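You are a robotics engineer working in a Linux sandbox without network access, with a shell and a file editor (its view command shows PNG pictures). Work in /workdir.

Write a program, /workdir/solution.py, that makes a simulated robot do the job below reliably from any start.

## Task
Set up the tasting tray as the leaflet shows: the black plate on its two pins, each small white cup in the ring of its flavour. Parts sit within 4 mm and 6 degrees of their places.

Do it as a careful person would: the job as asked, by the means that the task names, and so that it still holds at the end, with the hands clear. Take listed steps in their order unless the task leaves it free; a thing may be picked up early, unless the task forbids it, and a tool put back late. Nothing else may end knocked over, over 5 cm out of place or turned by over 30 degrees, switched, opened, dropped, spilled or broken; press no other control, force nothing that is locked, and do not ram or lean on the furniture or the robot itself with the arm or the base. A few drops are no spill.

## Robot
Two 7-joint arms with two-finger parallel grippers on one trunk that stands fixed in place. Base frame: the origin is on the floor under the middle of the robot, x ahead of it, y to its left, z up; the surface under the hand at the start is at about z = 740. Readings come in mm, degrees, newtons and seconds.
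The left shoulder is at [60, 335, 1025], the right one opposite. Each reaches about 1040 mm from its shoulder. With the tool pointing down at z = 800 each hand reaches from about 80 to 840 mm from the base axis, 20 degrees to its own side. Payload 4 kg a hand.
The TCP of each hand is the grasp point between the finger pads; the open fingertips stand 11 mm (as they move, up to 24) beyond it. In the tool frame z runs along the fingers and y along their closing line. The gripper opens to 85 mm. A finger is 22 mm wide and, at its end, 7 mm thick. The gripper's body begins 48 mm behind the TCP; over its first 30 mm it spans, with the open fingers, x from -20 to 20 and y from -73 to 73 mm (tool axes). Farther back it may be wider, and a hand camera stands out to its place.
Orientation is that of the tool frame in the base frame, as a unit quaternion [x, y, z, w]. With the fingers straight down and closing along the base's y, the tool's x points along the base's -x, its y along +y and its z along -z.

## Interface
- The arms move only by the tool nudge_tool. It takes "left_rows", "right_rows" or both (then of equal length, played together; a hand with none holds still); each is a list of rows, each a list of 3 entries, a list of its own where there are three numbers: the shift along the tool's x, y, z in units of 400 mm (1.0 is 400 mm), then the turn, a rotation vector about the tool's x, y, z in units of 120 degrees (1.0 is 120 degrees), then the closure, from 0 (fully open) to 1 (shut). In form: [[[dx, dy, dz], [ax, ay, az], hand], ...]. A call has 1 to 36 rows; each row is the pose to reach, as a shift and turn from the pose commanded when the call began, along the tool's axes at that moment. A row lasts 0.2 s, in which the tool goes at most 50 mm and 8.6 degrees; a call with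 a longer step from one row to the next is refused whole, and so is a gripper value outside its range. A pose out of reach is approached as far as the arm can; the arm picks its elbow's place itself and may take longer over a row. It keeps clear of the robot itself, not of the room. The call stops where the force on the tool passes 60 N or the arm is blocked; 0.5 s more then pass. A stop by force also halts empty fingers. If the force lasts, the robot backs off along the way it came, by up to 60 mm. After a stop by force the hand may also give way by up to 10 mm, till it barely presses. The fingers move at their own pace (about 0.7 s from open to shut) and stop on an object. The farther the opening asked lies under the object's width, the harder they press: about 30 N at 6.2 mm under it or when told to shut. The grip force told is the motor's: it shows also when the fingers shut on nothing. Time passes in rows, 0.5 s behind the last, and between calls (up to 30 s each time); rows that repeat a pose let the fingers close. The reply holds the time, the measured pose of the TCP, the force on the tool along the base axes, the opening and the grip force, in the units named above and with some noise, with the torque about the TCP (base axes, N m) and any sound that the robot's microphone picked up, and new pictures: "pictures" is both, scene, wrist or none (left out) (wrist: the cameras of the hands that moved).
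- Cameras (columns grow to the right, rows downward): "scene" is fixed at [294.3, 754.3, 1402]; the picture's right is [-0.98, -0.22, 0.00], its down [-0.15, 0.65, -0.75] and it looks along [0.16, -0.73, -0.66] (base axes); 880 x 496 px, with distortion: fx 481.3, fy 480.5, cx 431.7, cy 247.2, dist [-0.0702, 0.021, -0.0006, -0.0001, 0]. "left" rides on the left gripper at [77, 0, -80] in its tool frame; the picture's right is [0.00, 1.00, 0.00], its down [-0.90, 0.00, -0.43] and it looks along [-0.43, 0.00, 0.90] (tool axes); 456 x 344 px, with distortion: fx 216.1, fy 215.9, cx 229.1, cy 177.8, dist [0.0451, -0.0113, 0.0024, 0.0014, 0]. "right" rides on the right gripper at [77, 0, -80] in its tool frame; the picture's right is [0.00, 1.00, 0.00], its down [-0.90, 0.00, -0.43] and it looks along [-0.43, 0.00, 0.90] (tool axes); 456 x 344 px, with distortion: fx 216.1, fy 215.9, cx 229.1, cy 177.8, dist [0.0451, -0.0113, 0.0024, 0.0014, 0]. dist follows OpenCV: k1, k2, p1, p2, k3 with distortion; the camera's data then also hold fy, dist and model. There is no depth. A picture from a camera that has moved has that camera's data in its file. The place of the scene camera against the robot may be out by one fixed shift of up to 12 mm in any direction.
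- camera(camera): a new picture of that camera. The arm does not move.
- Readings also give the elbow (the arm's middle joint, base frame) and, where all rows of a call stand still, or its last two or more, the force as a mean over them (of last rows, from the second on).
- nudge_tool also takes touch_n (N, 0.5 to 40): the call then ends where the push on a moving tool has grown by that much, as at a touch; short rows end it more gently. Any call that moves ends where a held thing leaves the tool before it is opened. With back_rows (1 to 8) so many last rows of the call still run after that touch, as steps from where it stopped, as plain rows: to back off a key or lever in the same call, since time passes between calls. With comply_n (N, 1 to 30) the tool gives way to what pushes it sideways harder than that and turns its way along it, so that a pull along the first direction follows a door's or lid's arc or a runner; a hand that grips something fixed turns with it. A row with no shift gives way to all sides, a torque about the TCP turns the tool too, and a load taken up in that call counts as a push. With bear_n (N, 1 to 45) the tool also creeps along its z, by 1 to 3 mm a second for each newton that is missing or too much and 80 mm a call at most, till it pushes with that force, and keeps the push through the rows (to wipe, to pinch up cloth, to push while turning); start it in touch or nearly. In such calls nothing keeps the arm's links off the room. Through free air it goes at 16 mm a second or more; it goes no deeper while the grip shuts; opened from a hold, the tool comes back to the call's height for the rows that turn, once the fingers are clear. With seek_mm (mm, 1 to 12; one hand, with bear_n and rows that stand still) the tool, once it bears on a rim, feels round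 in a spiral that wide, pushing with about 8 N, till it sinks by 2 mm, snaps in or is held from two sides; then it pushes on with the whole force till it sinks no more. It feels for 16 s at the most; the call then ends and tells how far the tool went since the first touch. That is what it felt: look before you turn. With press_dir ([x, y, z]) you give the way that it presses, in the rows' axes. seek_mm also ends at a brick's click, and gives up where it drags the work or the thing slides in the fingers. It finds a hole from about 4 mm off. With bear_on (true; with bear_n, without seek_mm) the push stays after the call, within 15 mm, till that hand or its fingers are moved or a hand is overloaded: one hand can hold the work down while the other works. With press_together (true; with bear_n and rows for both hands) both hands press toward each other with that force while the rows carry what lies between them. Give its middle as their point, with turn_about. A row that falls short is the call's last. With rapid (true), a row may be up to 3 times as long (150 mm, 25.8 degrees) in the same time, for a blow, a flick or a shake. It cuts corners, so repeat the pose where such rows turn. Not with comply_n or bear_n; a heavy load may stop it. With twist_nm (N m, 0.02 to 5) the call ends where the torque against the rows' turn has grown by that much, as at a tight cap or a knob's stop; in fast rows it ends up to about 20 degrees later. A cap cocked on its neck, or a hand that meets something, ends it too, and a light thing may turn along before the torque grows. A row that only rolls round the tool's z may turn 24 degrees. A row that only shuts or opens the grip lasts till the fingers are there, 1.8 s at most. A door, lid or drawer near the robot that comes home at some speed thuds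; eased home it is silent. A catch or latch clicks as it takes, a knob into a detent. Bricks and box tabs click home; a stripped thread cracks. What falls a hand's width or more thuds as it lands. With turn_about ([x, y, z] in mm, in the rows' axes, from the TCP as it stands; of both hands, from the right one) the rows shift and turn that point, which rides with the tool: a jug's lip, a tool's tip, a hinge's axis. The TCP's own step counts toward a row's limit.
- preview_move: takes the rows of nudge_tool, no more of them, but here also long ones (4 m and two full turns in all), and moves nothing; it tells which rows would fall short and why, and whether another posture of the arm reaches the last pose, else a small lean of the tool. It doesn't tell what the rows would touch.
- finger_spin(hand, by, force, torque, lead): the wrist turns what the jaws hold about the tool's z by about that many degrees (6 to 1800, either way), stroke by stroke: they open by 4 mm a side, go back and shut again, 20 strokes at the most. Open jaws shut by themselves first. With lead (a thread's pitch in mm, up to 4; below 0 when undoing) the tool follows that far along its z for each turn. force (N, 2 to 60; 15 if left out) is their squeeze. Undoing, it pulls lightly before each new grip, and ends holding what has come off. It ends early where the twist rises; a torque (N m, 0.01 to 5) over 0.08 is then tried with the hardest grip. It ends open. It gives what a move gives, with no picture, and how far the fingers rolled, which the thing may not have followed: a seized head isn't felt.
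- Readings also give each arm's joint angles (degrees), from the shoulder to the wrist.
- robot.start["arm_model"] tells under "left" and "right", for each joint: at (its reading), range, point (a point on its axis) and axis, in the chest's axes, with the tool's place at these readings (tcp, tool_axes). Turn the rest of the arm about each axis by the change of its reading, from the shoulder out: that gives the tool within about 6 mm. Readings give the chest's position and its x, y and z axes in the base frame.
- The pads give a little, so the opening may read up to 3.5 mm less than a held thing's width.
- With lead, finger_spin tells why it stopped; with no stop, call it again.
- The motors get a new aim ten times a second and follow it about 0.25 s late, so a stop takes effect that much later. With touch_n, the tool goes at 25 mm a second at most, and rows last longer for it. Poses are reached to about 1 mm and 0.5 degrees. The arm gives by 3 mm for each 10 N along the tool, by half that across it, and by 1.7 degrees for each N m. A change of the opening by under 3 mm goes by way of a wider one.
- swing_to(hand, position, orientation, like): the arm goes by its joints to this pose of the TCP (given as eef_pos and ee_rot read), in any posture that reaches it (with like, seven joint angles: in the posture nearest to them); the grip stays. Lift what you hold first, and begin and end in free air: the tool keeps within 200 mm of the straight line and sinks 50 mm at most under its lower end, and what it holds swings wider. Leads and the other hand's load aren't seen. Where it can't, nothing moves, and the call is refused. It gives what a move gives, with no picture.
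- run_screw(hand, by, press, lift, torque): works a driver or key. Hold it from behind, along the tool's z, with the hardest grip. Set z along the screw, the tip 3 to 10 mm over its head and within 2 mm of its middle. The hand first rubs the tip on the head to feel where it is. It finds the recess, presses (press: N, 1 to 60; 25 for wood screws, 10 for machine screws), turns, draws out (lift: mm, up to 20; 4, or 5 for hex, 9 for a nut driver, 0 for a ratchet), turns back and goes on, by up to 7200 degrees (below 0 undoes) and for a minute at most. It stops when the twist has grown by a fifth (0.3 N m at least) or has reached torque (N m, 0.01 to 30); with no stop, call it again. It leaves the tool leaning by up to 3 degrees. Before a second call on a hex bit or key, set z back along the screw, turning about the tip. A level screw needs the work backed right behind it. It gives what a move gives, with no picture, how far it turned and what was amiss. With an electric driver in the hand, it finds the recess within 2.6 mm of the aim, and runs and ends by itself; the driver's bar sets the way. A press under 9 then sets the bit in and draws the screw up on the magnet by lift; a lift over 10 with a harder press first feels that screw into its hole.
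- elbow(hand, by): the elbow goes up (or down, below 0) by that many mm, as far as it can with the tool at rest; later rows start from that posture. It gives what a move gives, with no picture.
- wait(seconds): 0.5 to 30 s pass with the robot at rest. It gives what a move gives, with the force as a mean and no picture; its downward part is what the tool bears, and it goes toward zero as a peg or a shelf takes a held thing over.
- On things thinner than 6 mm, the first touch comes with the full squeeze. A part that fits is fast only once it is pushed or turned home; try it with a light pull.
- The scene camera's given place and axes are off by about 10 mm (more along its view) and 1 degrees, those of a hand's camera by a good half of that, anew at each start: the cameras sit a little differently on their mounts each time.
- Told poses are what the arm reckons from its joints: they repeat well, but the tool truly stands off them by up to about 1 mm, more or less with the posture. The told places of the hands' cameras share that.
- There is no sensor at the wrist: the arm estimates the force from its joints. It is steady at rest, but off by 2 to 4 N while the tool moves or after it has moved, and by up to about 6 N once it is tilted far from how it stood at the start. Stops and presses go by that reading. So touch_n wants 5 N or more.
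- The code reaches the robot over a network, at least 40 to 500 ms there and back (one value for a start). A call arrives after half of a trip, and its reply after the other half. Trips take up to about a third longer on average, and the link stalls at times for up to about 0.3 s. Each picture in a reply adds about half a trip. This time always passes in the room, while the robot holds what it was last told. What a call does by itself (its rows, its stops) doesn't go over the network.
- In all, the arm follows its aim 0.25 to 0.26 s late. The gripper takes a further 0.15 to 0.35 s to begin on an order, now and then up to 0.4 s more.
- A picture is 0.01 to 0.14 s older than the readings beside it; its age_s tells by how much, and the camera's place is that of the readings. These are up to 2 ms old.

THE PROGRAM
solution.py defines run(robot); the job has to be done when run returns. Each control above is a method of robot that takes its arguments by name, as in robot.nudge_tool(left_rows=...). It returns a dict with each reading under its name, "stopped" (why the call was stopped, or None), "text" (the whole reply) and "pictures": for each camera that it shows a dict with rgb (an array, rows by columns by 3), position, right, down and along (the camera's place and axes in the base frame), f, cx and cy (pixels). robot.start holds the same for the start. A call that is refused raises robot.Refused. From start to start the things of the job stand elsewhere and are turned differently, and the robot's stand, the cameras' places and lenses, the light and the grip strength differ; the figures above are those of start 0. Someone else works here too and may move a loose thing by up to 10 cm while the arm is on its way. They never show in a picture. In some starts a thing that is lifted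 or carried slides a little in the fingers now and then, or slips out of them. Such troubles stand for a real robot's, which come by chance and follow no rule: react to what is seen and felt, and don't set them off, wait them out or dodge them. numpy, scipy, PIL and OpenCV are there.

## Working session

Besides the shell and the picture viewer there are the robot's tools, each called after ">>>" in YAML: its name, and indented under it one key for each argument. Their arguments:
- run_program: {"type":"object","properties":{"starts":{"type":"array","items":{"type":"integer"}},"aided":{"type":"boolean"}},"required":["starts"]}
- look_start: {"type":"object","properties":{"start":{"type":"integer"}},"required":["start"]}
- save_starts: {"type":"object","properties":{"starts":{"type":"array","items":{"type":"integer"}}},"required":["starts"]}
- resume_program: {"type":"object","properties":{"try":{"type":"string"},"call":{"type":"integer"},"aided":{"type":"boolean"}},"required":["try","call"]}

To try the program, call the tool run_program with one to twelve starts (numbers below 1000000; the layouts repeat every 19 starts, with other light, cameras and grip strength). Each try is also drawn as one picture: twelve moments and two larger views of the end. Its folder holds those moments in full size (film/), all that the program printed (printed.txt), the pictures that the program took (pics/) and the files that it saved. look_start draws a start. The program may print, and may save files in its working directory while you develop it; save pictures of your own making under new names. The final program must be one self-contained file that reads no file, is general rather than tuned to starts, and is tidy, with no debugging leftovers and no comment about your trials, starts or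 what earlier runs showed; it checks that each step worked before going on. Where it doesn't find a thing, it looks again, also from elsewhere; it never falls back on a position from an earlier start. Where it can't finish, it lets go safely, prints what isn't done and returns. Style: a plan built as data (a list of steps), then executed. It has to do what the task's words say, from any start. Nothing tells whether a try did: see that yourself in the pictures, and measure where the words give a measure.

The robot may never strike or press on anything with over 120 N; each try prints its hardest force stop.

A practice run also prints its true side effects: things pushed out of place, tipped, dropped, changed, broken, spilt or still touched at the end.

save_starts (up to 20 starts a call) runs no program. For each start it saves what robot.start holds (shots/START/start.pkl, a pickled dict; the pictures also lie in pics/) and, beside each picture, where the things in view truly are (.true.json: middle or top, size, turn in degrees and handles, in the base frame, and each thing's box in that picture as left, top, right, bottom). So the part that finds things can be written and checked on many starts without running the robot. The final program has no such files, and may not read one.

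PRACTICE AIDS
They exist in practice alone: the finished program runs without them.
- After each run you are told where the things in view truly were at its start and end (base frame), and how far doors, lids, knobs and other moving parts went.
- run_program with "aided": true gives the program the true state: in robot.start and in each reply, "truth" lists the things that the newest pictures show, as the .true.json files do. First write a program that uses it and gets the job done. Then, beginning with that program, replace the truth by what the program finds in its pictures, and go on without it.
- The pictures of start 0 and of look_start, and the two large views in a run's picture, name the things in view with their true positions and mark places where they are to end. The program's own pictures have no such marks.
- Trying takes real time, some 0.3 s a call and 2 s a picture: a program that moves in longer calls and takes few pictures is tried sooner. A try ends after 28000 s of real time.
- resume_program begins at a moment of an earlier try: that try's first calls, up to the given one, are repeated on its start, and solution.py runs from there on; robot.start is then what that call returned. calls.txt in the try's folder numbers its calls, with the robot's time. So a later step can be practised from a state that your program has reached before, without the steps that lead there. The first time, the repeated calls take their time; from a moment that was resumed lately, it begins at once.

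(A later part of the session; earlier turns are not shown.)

```bash
cd /workdir; ls; wc -l src/*; cat mk.sh; cat src/a_base.py src/e_arm.py
```

```text
cstat.py
dev.py
exp
geo.py
lib0.py
lib1.py
mk.sh
mont.py
o.png
out.txt
pics
rimw.py
runs
shots
solution.py
src
start0
t.py
t2.py
t3.py
t4.py
t5.py
tbl.py
  142 src/a_base.py
  217 src/b_view.py
  134 src/c_find.py
  126 src/d_choose.py
   86 src/e_arm.py
  312 src/f_job.py
   74 src/z_debug.py
 1091 total
#!/bin/sh
cd /workdir; cat src/[a-y]_*.py "$@" > solution.py; python3 -c "import solution" && wc -l solution.py
"""Sets up the tasting tray: the plate on its two pins, then each cup in the ring of its flavour.

Lengths are in mm and angles in degrees. A pose is a 4 x 4 matrix in the base frame; the frame of a
part has its origin in the middle of its foot.
"""
import copy
import itertools
from collections import namedtuple

import cv2
import numpy as np
from scipy import ndimage
from scipy.spatial import cKDTree
from scipy.spatial.transform import Rotation

TABLE_Z = 740.0

BOARD_HALF, BOARD_TOP = 100.0, 17.0
PIN_X, PIN_SEAT, PIN_TOP = 83.0, 40.0, 54.0
SEAT_R, THICK_R = 11.0, 6.0

PLATE_HALF, PLATE_TOP, RING_R, HOLE_R = 97.0, 6.0, 33.0, 25.0
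KNOB_R, KNOB_TOP = 12.0, 42.0
RINGS = {"chocolate": (-50, 50), "strawberry": (50, 50), "green tea": (-50, -50), "mango": (50, -50)}

FOOT_R, RIM_R, RIM_Z, SWIRL_TOP = 19.3, 27.3, 54.5, 83.0
CUP_WIDTH, LYING_TILT, LYING_Z = 55.7, 81.0, 29.0
# How a cup may come to rest: its tilt, and the height of its swirl's middle above the table.
CUP_RESTS = [(0, RIM_Z + 3), (0, RIM_Z + 3 + BOARD_TOP), (0, RIM_Z + 3 + PIN_SEAT + PLATE_TOP),
             (40, 55), (40, 90), (LYING_TILT, LYING_Z), (LYING_TILT, LYING_Z + PIN_SEAT + PLATE_TOP)]

SHOULDER = {"left": np.array([60.0, 335, 1025]), "right": np.array([60.0, -335, 1025])}
SIDE = {"left": 1, "right": -1}
REST = {"left": (450, 660, 1080), "right": (480, -480, 1080)}
UPPER_ARM, FOREARM, WRIST_BACK, REACH = 421.0, 314.0, 309.5, (275.0, 712.0)
CAMERA_AT = np.array([77.0, 0, -80])
FULL_OPEN, AJAR = 85.3, 76.0


class Trouble(Exception):
    """A step did not go as planned."""


# ---------------------------------------------------------------- geometry

def turn(vector):
    return cv2.Rodrigues(np.radians(np.asarray(vector, float)))[0]


def turn_of(matrix):
    return Rotation.from_matrix(matrix[:3, :3]).as_rotvec(degrees=True)


def frame(place=(0, 0, 0), rotation=(0, 0, 0)):
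    pose = np.eye(4)
    pose[:3, :3], pose[:3, 3] = turn(rotation), place
    return pose


def flat(xy, yaw=0.0, z=TABLE_Z):
    return frame((xy[0], xy[1], z), (0, 0, yaw))


def nudged(pose, change):
    """The pose shifted by change[:3] and turned about its own origin by change[3:]."""
    new = frame(pose[:3, 3] + change[:3], change[3:6])
    new[:3, :3] = new[:3, :3] @ pose[:3, :3]
    return new


def raised(pose, by):
    return frame((0, 0, by)) @ pose


def carry(pose, points):
    return np.asarray(points, float) @ pose[:3, :3].T + pose[:3, 3]


def wrap(angle):
    return (angle + 180) % 360 - 180


def bearing(vector):
    return np.degrees(np.arctan2(vector[1], vector[0]))


def yaw_of(pose):
    return bearing(pose[:2, 1]) - 90


def tilt_of(pose):
    return np.degrees(np.arccos(np.clip(pose[2, 2], -1, 1)))


def apart(a, b):
    """The distance of two poses as seen from above."""
    return np.linalg.norm(a[:2, 3] - b[:2, 3])


def miss(a, b):
    """How far two poses differ: in mm or in degrees, whichever is more."""
    return max(np.linalg.norm(a[:3, 3] - b[:3, 3]), np.linalg.norm(turn_of(np.linalg.inv(a) @ b)))


def circle(radius, z, count, centre=(0, 0)):
    angles = np.linspace(0, 2 * np.pi, count, endpoint=False)
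    return np.c_[centre[0] + radius * np.cos(angles), centre[1] + radius * np.sin(angles), np.full(count, z)]


def tool_pose(place, yaw, lean):
    """Fingers down, closing on a level line; a positive lean swings their tips to the camera's side."""
    return flat(place, yaw, place[2]) @ frame(rotation=(0, 180 + lean, 0))


def easy_yaw(hand, place):
    """The yaw in the middle of the wrist's range: the camera is on the far side of the hand."""
    return bearing(np.asarray(place)[:2] - SHOULDER[hand][:2]) + 180


def posture(hand, tool):
    """The distance from shoulder to wrist, the wrist's bend and its twist, with the elbow up."""
    to_wrist = carry(tool, (0, 0, -WRIST_BACK)) - SHOULDER[hand]
    stretch = np.linalg.norm(to_wrist)
    dip = np.arccos(np.clip((stretch ** 2 + FOREARM ** 2 - UPPER_ARM ** 2) / (2 * stretch * FOREARM), -1, 1))
    pitch = np.arcsin(to_wrist[2] / stretch) - dip
    forearm = np.r_[np.cos(pitch) * to_wrist[:2] / np.linalg.norm(to_wrist[:2]), np.sin(pitch)] @ tool[:3, :3]
    return stretch, np.degrees(np.arccos(forearm[2])), bearing(forearm)


def strain(hand, tool):
    """How awkward the pose is for that arm; infinite if the arm cannot take it."""
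    stretch, bend, twist = posture(hand, tool)
    if REACH[0] < stretch < REACH[1] and 15 < bend < 112 and abs(twist) < 150:
        return ((stretch - 500) / 220) ** 4 + ((bend - 58) / 48) ** 4 + (twist / 130) ** 2
    return np.inf


def finger_length(opening):
    """How far the fingertips stand beyond the TCP."""
    return np.sqrt(57.15 ** 2 - (opening / 2 - 5.4) ** 2) - 32.5


# ---------------------------------------------------------------- the arms

class Arm:
    """One arm with its gripper and its camera."""

    def __init__(self, robot, hand):
        self.robot, self.hand = robot, hand
        self.reply = robot.start
        self.asked = FULL_OPEN
        self.lens = Lens()
        self.rest_pose = tool_pose(REST[hand], 180, 12)

    def read(self, name):
        return np.array(self.reply[f"{self.hand}_{name}"], float)

    @property
    def tool(self):
        return frame(self.read("eef_pos"), Rotation.from_quat(self.read("ee_rot")).as_rotvec(degrees=True))

    def picture(self):
        shot = self.robot.camera(camera=self.hand)["pictures"][self.hand]
        return View(shot, self.lens, self.tool, float(self.read("opening")))

    def play(self, poses, **options):
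        """Goes through the poses, one row each; returns why the arm was stopped, if it was."""
        closure = float(np.clip(1 - self.asked / FULL_OPEN, 0, 1))
        for first in range(0, len(poses), 22):
            steps = [np.linalg.inv(self.tool) @ pose for pose in poses[first:first + 22]]
            rows = [[(step[:3, 3] / 400).tolist(), (turn_of(step) / 120).tolist(), closure] for step in steps]
            self.reply = self.robot.nudge_tool(**{f"{self.hand}_rows": rows}, **options)
            if self.reply["stopped"]:
                return self.reply["stopped"]
        return None

    def way(self, start, goal, pace):
        """A straight way in steps of that length; the hand turns the way round that its wrist allows."""
        twist = -SIDE[self.hand] * self.read("joint angles")[6]
        swing = posture(self.hand, goal)[2] - twist + wrap(easy_yaw(self.hand, goal[:, 3]) - easy_yaw(self.hand, start[:, 3]))
        swing += wrap(yaw_of(goal) - yaw_of(start) - swing)
        rest = turn_of(np.linalg.inv(nudged(start, np.r_[0, 0, 0, 0, 0, swing])) @ goal)
        shift = goal[:3, 3] - start[:3, 3]
        count = int(max(np.linalg.norm(shift) / pace, (abs(swing) + np.linalg.norm(rest)) / min(7, pace / 4))) + 1
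        return [nudged(start, share * np.r_[shift, 0, 0, swing]) @ frame(rotation=share * rest)
                for share in np.arange(1, count + 1) / count]

    def move(self, goal, pace=40, within=3.0):
        """Moves straight through free air, and makes sure that the tool has arrived."""
        for _ in range(4):
            if miss(self.tool, goal) < within:
                return
            stopped = self.play(self.way(self.tool, goal, pace) + [goal])
            if stopped:
                raise Trouble(f"the {self.hand} arm was stopped: {stopped}")
        if miss(self.tool, goal) > 3 * within + 2:
            raise Trouble(f"the {self.hand} arm does not reach its aim")

    def travel(self, goal, load=HAND, above=SAFE_Z - 15, pace=40):
        """Goes up, across with the hand and its load above that height, and down."""
        start = self.tool
        z = max(pose[2, 3] + above - lowest(pose, load) for pose in [start] + self.way(start, goal, pace))
        for pose in (start, goal):
            self.move(raised(pose, max(0, z - pose[2, 3])), pace, within=6)
        self.move(goal, pace)

    def lower(self, goal):
        """Goes down gently to the goal or a touch, and returns by how much it is still too high.

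        The force reading drifts, so a touch well above the goal counts only if it comes again at once.
        """
        left = self.tool[2, 3] - goal[2, 3]
        while True:
            stopped = self.play(self.way(self.tool, goal, 4) + [goal], touch_n=7)
            before, left = left, self.tool[2, 3] - goal[2, 3]
            if not stopped or "force" not in stopped or left < 3 or before - left < 3:
                return left

    def grip(self, opening):
        if opening != self.asked:
            self.asked = opening
            self.play([self.tool])

    def swing_to_rest(self):
        self.reply = self.robot.swing_to(hand=self.hand, position=list(REST[self.hand]), like=[0, 20, 0, 85, 0, 65, 0],
                                         orientation=Rotation.from_matrix(self.rest_pose[:3, :3]).as_quat().tolist())
```

```bash
cd /workdir; cat src/f_job.py; cat src/z_debug.py
```

```text
# ---------------------------------------------------------------- the job

# Where the hands go to look over the table (hand, x, y, lean); the far ones only if a part is missing.
OVERVIEWS = [("right", 460, -170, 12), ("right", 640, -170, 12), ("left", 460, 350, 12), ("left", 640, 350, 12)]
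FAR_OVERVIEWS = [("left", 520, 600, 12), ("left", 760, 480, 25), ("left", 740, 140, 25), ("left", 440, 80, 12),
                 ("right", 740, -60, 25), ("right", 740, -380, 25), ("right", 460, -430, 12)]
OVERVIEW_Z = 1080

# Openings asked of the gripper: firm enough to carry a cup and too light to dent it.
FIRM_GRIP = {"chocolate": 51.5, "strawberry": 49.7, "green tea": 49.7, "mango": 49.7}
GIVES_TOO_MUCH = {"chocolate": 54.1, "strawberry": 51.5, "green tea": 51.5, "mango": 51.5}
LIGHT_GRIPS, NEARLY_SHUT = (54.7, 54.4, 54.0, 53.5, 53.0), 66.0


class Job:
    """What is known of the parts, and the steps. A step returns True once it sees its work done."""

    def __init__(self, robot):
        self.arms = {hand: Arm(robot, hand) for hand in SIDE}
        self.arm = self.arms["right"]
        self.known = {}
        self.sure = set()
        self.frail_cups = False
        self.taken_from = None

    def use(self, hand):
        """One arm works at a time; the other one waits aside."""
        if hand != self.arm.hand:
            self.arm.travel(self.arm.rest_pose)
            self.arm = self.arms[hand]
        return self.arm

    # ---- looking

    def look_at(self, pose, hand, twist=0):
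        self.use(hand).travel(vantage(hand, pose[:3, 3], twist))
        return self.arm.picture()

    def past_cups(self, view):
        return view.behind([carry(self.known[name], 1.08 * BODIES[name]) for name in RINGS if name in self.known])

    def note(self, view, names):
        """Notes where the view shows these parts; returns the names of those that it does."""
        seen = set()
        for name in names:
            if name == "board":
                found = find_board(view)
            elif name == "plate":
                bare = self.past_cups(view)
                found = name in self.sure and follow(bare, name, self.known[name]) or find_plate(bare)
            else:
                found = find_cup(view, name)
            if found:
                seen.add(name)
                if name not in self.sure or apart(found.pose, self.known[name]) > 10:
                    self.known[name] = found.pose
                    self.sure.discard(name)
        return seen

    def survey(self, *wanted):
        """Looks over the table, and from further places as long as a wanted part is missing."""
        views, missing = [], set(wanted)
        for hand, x, y, lean in sorted(OVERVIEWS, key=lambda place: place[0] != self.arm.hand) + FAR_OVERVIEWS:
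            if missing or len(views) < len(OVERVIEWS):
                self.use(hand).travel(tool_pose((x, y, OVERVIEW_Z), 180, lean))
                views.append(self.arm.picture())
                missing -= self.note(views[-1], [*RINGS, *(missing - set(RINGS))])
        if missing:
            raise Trouble(f"not found: {', '.join(sorted(missing))}")
        return views

    def locate(self, name):
        """The pose of the part, from a close look; it is searched for if it is not where it was last seen."""
        for searched in (False, True, True):
            if name in self.sure:
                break
            if searched or name not in self.known:
                self.survey(name)
            for _ in range(3):
                last = self.known[name]
                hand = min(SIDE, key=lambda hand: apart(last, frame(SHOULDER[hand])) - 150 * (hand == self.arm.hand)
                           + 1000 * (not self.arms[hand].lens.calibrated))
                if name not in self.note(self.look_at(last, hand), [*RINGS, "plate"]):
                    break
                if apart(last, self.known[name]) < 60:
                    self.sure.add(name)
                    break
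        if name not in self.sure:
            raise Trouble(f"the {name} cannot be made out from close by")
        return self.known[name]

    def measure_board(self):
        """The pose of the board, with x toward its thick pin."""
        if "board" not in self.sure:
            if "board" not in self.known:
                self.survey("board")
            last = self.known.pop("board")
            views = [self.look_at(last, "left", twist) for twist in (-45, 0, 45)]
            self.note(views[-1], ["board"])
            found = fit(views, BOARD, self.known.get("board", last), ON_LEVEL)
            if found.support < 0.75 or apart(found.pose, last) > 40:
                raise Trouble("the board is not where it was")
            self.known["board"] = facing_thick_pin(views, found.pose)
            self.sure.add("board")
        return self.known["board"]

    # ---- handling

    def close_on(self, name):
        arm = self.arm
        if name == "plate":
            arm.grip(0)
            if abs(arm.read("opening") - 2 * KNOB_R) > 4:
                raise Trouble("the fingers missed the knob")
            return
        for opening in LIGHT_GRIPS if self.frail_cups else [FIRM_GRIP[name]]:
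            arm.grip(NEARLY_SHUT)
            arm.grip(opening)
            self.frail_cups |= bool(arm.read("opening") < GIVES_TOO_MUCH[name] and arm.read("grasp_force") > 1.2)
            if arm.read("grasp_force") > 1.2:
                return
        raise Trouble("the fingers missed the cup")

    def take(self, name, grasp):
        """Grips the part; returns its pose in the tool's frame."""
        arm, tool = self.arm, grasp.tool
        held = np.linalg.inv(tool) @ grasp.part
        self.sure.discard(name)
        arm.asked = AJAR
        arm.travel(raised(tool, HOVER))
        for height, leeway in ((HOVER, 10), (0, 4)):
            found = follow(arm.picture(), name, tool @ held)
            if not found or apart(found.pose, tool @ held) > leeway:
                raise Trouble("it has moved")
            tool = found.pose @ np.linalg.inv(held)
            arm.move(raised(tool, height), 10, within=1.0)
            if height and arm.lower(tool) > 3:
                raise Trouble("the hand met something on its way down")
        self.close_on(name)
        self.taken_from = tool
        return np.linalg.inv(arm.tool) @ found.pose

    def check_hold(self, name, held):
        """A new picture, and the pose in the tool's frame that the part has in it."""
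        view, tool = self.arm.picture(), self.arm.tool
        found = find_held(view, name, tool @ held, tool, self.arm.read("opening"))
        if not found or self.arm.read("grasp_force") < 0.4 or self.arm.read("opening") < KNOB_R:
            raise Trouble("it is no longer safely in the fingers")
        self.known[name] = found.pose
        return view, np.linalg.inv(tool) @ found.pose

    def check_seat(self, name, view, seat):
        """The part's place, as the view past the held part shows it."""
        base = "plate" if name in RINGS else "board"
        if name in RINGS:
            found = follow(self.past_cups(view), base, self.known[base])
        else:
            holes = [carry(self.known[name], circle(HOLE_R - 3, PLATE_TOP / 2, 24, middle)) for middle in RINGS.values()]
            view = self.past_cups(view).behind([carry(self.known[name], 1.02 * BODIES[name])], holes)
            found = best_of([fit([view], BOARD, self.known[base], (0.5, 0.5, 0.01, 0.01, 0.01, 0.1), (5, 3, 2))], 0.6, 60)
        if not found:
            self.sure.discard(base)
            raise Trouble(f"the {base} is not where it was")
        return found.pose @ np.linalg.inv(self.known[base]) @ seat

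    def give(self, name, held, trip):
        """Carries the part to the trip's end and sets it down there."""
        arm, seat = self.arm, trip.give.part
        floor = floor_around(self.known, name, seat)
        path = np.linspace(trip.take.part[:2, 3], seat[:2, 3], 40)
        others = obstacles(self.known, name)
        beside = cKDTree(path).query(others[:, :2])[0] < (70 if name in RINGS else 170)
        above = 10 + max([TABLE_Z + SWIRL_TOP, *others[beside, 2]])

        def high(tool):
            return raised(tool, max(0, above - lowest(tool @ held, BODIES[name])))

        arm.move(high(arm.tool), 15)
        _, held = self.check_hold(name, held)
        over = high(seat @ np.linalg.inv(held))
        back = (180 - tilt_of(over)) * 1.5 * np.sign(over[2, 0]) + 25 * (name == "plate") if trip.final else 0
        over[:2, 3] -= back * over[:2, 0]
        arm.travel(over, np.vstack([HAND, carry(held, BODIES[name])]), above, 25)
        view, held = self.check_hold(name, held)
        if trip.final:
            seat = self.check_seat(name, view, seat)
        entry = (38 if name in RINGS else 22) if trip.final else 12
        for _ in range(3):
            before = held
            arm.move(high(seat @ np.linalg.inv(held)) if arm.tool[2, 3] > over[2, 3] - 10 else arm.tool, 15)
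            arm.move(raised(seat @ np.linalg.inv(held), entry), 10, within=0.7)
            _, held = self.check_hold(name, held)
            if miss(held, before) < 1:
                break
        left = arm.lower(clear_of(floor - 1, raised(seat @ np.linalg.inv(held), -1)))
        if left > 6:
            raise Trouble("it does not go down into its place")
        self.known[name] = seat
        self.release()

    def release(self):
        self.arm.grip(AJAR)
        self.taken_from = None
        self.arm.move(raised(self.arm.tool, max(0, SAFE_Z - 15 - lowest(self.arm.tool))), 15, within=6)

    def let_go(self):
        """Puts what the hand still holds back where it was taken from, and lifts the hand clear."""
        arm = self.arm
        if self.taken_from is not None:
            arm.play([arm.tool] * 3)
            if arm.read("grasp_force") > 0.4 and arm.read("opening") > KNOB_R:
                arm.travel(raised(self.taken_from, 110), above=SAFE_Z + 15, pace=25)
                arm.lower(self.taken_from)
        self.release()

    def bring_toward(self, name, place):
        """Brings the part to its place if one trip can, else to a free spot from which that is easier."""
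        pose = self.known[name]
        takes = grasps(self.known, name, pose, TIPPED_LEANS if tilt_of(pose) > 30 else LEANS)
        takes = {hold: grasp for hold, grasp in takes.items() if self.arms[hold[0]].lens.calibrated}
        gives = {} if place is None else grasps(self.known, name, place, LEANS)
        trip = best_trip(takes, gives, True)
        if not trip:
            spots = free_spots(self.survey(), 60 if name in RINGS else 150, pose[:2, 3])
            trip = trip_by_way(self.known, name, takes, gives, spots[:40 if name in RINGS else 10])
        self.use(trip.hand)
        self.give(name, self.take(name, trip.take), trip)

    # ---- steps

    def clear_view(self):
        for arm in self.arms.values():
            arm.swing_to_rest()
        return all(miss(arm.tool, arm.rest_pose) < 20 for arm in self.arms.values())

    def find_parts(self):
        return bool(self.survey("board", "plate"))

    def calibrate(self, hand, z):
        """Learns how the hand's camera sits from three views of the plate, which lies level at that height."""
        if "plate" not in self.known:
            self.survey("plate")
        last = self.known.pop("plate")
        self.sure.discard("plate")
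        views = [self.look_at(last, hand, twist) for twist in (-90, 0, 90)]
        for view in views:
            self.note(view, ["plate"])
        if "plate" in self.known:
            guess = flat(self.known["plate"][:2, 3], yaw_of(self.known["plate"]), z)
            self.known["plate"] = fit(views, PLATE, guess, ON_LEVEL, (18, 14, 10, 7, 4, 2.5, 2), with_mount=True).pose
        if self.arm.lens.calibrated:
            self.sure.add("plate")
        return self.arm.lens.calibrated

    def seat_plate(self):
        plate = self.locate("plate")
        if abs(plate[2, 3] - TABLE_Z - PIN_SEAT) < 3 and tilt_of(plate) < 2.5:
            self.known["plate"] = flat(plate[:2, 3], yaw_of(plate), TABLE_Z + PIN_SEAT)
            return True
        hides_board = "board" not in self.sure and plate[2, 3] > TABLE_Z + 6
        self.bring_toward("plate", None if hides_board else raised(self.measure_board(), PIN_SEAT))
        return False

    def seat_cup(self, flavour):
        cup = self.locate(flavour)
        plate = self.locate("plate")
        self.known["plate"] = flat(plate[:2, 3], yaw_of(plate), TABLE_Z + PIN_SEAT)
        self.known["board"] = flat(plate[:2, 3], yaw_of(plate))
        ring = ring_of(self.known["plate"], flavour)
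        if np.linalg.norm(cup[:3, 3] - ring[:3, 3]) < 4 and tilt_of(cup) < 6:
            return True
        self.bring_toward(flavour, ring)
        return False

    def check_tray(self):
        self.sure.clear()
        return all(self.seat_cup(flavour) for flavour in RINGS)

    def withdraw(self):
        self.arm.travel(self.arm.rest_pose)
        return True


Step = namedtuple("Step", "title action arguments", defaults=[()])

PLAN = [
    Step("move both arms aside", Job.clear_view),
    Step("find the board and the plate", Job.find_parts),
    Step("calibrate the left camera", Job.calibrate, ("left", TABLE_Z)),
    Step("put the plate on its pins", Job.seat_plate),
    Step("calibrate the right camera", Job.calibrate, ("right", TABLE_Z + PIN_SEAT)),
    *(Step(f"put the {flavour} cup in its ring", Job.seat_cup, (flavour,)) for flavour in RINGS),
    Step("check the tray", Job.check_tray),
    Step("take the hands away", Job.withdraw),
]
ROUNDS = 14


def run(robot):
    job = Job(robot)
    for number, step in enumerate(PLAN):
        for _ in range(ROUNDS):
            try:
                if step.action(job, *step.arguments):
                    break
            except (Trouble, robot.Refused) as trouble:
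                print(f"{step.title}: {trouble}")
                job.let_go()
        else:
            print("Not done:", "; ".join(step.title for step in PLAN[number:]))
            return
    print("The tray is set.")


# ======== practice hooks
import pickle, time as _time, traceback, builtins
np.set_printoptions(precision=1, suppress=True, linewidth=200)
_LOG, _OUT, _J = [], open("out.txt", "w"), {}
_NAMES = {'board': 'wooden tasting board', 'plate': 'black ring plate', **{k: 'small white %s cup' % k for k in RINGS}}
def _say(*a):
    _OUT.write(" ".join(str(x) for x in a) + "\n"); _OUT.flush()
def print(*a):
    _say("PRINT", *a); builtins.print(*a)
def _p(T): return "%s y%.0f t%.1f" % (T[:3, 3], wrap(yaw_of(T)), tilt_of(T))
_calls = [0]
def _picture(self):
    r = self.robot.camera(camera=self.hand); _calls[0] += 1
    shot = r["pictures"][self.hand]
    tag = [f.name for f in traceback.extract_stack()][-3:-1]
    truth = {t['name']: t for t in (r.get('truth') or [])}
    _J['truth'] = truth
    _LOG.append(dict(tag="/".join(tag), hand=self.hand, pic=shot, truth=truth, mount=self.lens.mount, known=dict(_J['job'].known),
                     read={k: v for k, v in self.reply.items() if k not in ('pictures', 'arm_model', 'truth')}))
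    _say(" pic", len(_LOG) - 1, "/".join(tag), self.hand[0], "T%.0f" % self.reply['time'])
    return View(shot, self.lens, self.tool, float(self.read("opening")))
Arm.picture = _picture
def _err(name, pose):
    t = _J.get('truth', {}).get(_NAMES[name])
    if not t: return ""
    h = {'board': 27, 'plate': 21}.get(name, 41)
    return "err %s yaw %.1f truetilt %s" % (carry(pose, (0, 0, h)) - t['centre'], wrap(yaw_of(pose) - t['yaw']) * (name not in RINGS), t.get('tilt'))
def _wrap(owner, name, show):
    old = owner[name] if isinstance(owner, dict) else getattr(owner, name)
    def new(*a, **k):
        r = old(*a, **k)
        s = show(r, *a, **k)
        if s: _say("  ", name, s)
        return r
    owner.__setitem__(name, new) if isinstance(owner, dict) else setattr(owner, name, new)
def _f(r, name): return "%s none" % name if r is None else "%s s%.2f l%d %s %s" % (name[:5], r.support, r.length, _p(r.pose), _err(name, r.pose))
_wrap(globals(), 'find_cup', lambda r, v, n: r and _f(r, n))
_wrap(globals(), 'find_plate', lambda r, v: r and _f(r, 'plate'))
_wrap(globals(), 'find_board', lambda r, v: r and _f(r, 'board'))
_wrap(globals(), 'follow', lambda r, v, n, p: _f(r, n) + (r and " d%.1f" % apart(r.pose, p) or ""))
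_wrap(globals(), 'find_held', lambda r, v, n, e, t, o: _f(r, n) + " op%.1f f%.1f" % (o, _J['job'].arm.read('grasp_force')) + (r and " moved %s top %s" % (r.pose[:3, 3] - e[:3, 3], carry(np.linalg.inv(t) @ r.pose, (0, 0, RIM_Z if n in RINGS else KNOB_TOP))) or ""))
_wrap(Job, 'check_seat', lambda r, j, n, v, s: "shift %s yaw %.2f" % (r[:3, 3] - s[:3, 3], wrap(yaw_of(r) - yaw_of(s))))
_wrap(Job, 'measure_board', lambda r, j: _p(r) + _err('board', r))
_wrap(Arm, 'lower', lambda r, a, g: "left %.1f side %.1f %s F%s" % (r, apart(a.tool, g), str(a.reply['stopped'])[:50], a.read('wrist_force')))
_wrap(Arm, 'grip', lambda r, a, o: o < 60 and "ask %.1f is %.1f f%.1f %s" % (o, a.read('opening'), a.read('grasp_force'), a.reply['stopped']))
_give = Job.give
def _g(j, n, held, t):
    _say("TRIP", n, t.hand, "final" if t.final else "stage", "cost %.1f+%.1f" % (t.take.cost, t.give.cost), _p(t.take.tool), "->", _p(t.give.tool), "frail" * j.frail_cups)
    return _give(j, n, held, t)
Job.give = _g
_close = Job.close_on
def _c(j, n):
    if n == 'plate':
        o = []
        for i in range(3):
            j.arm.grip(61); j.arm.asked = 19.5; j.arm.play([j.arm.tool]); o.append("%.1f/%.1f" % (j.arm.read('opening'), j.arm.read('grasp_force')))
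        _say("KNOB", *o)
    return _close(j, n)
Job.close_on = _c
_init = Job.__init__
def _i(j, r): _init(j, r); _J['job'] = j
Job.__init__ = _i
_run = run
def run(robot):
    t = _time.process_time()
    try:
        _run(robot)
    except Exception:
        _say(traceback.format_exc()); raise
    finally:
        _say("END cpu %.0f" % (_time.process_time() - t), [a.lens.mount for a in _J['job'].arms.values()])
        pickle.dump(_LOG, open("log.pkl", "wb"))
```

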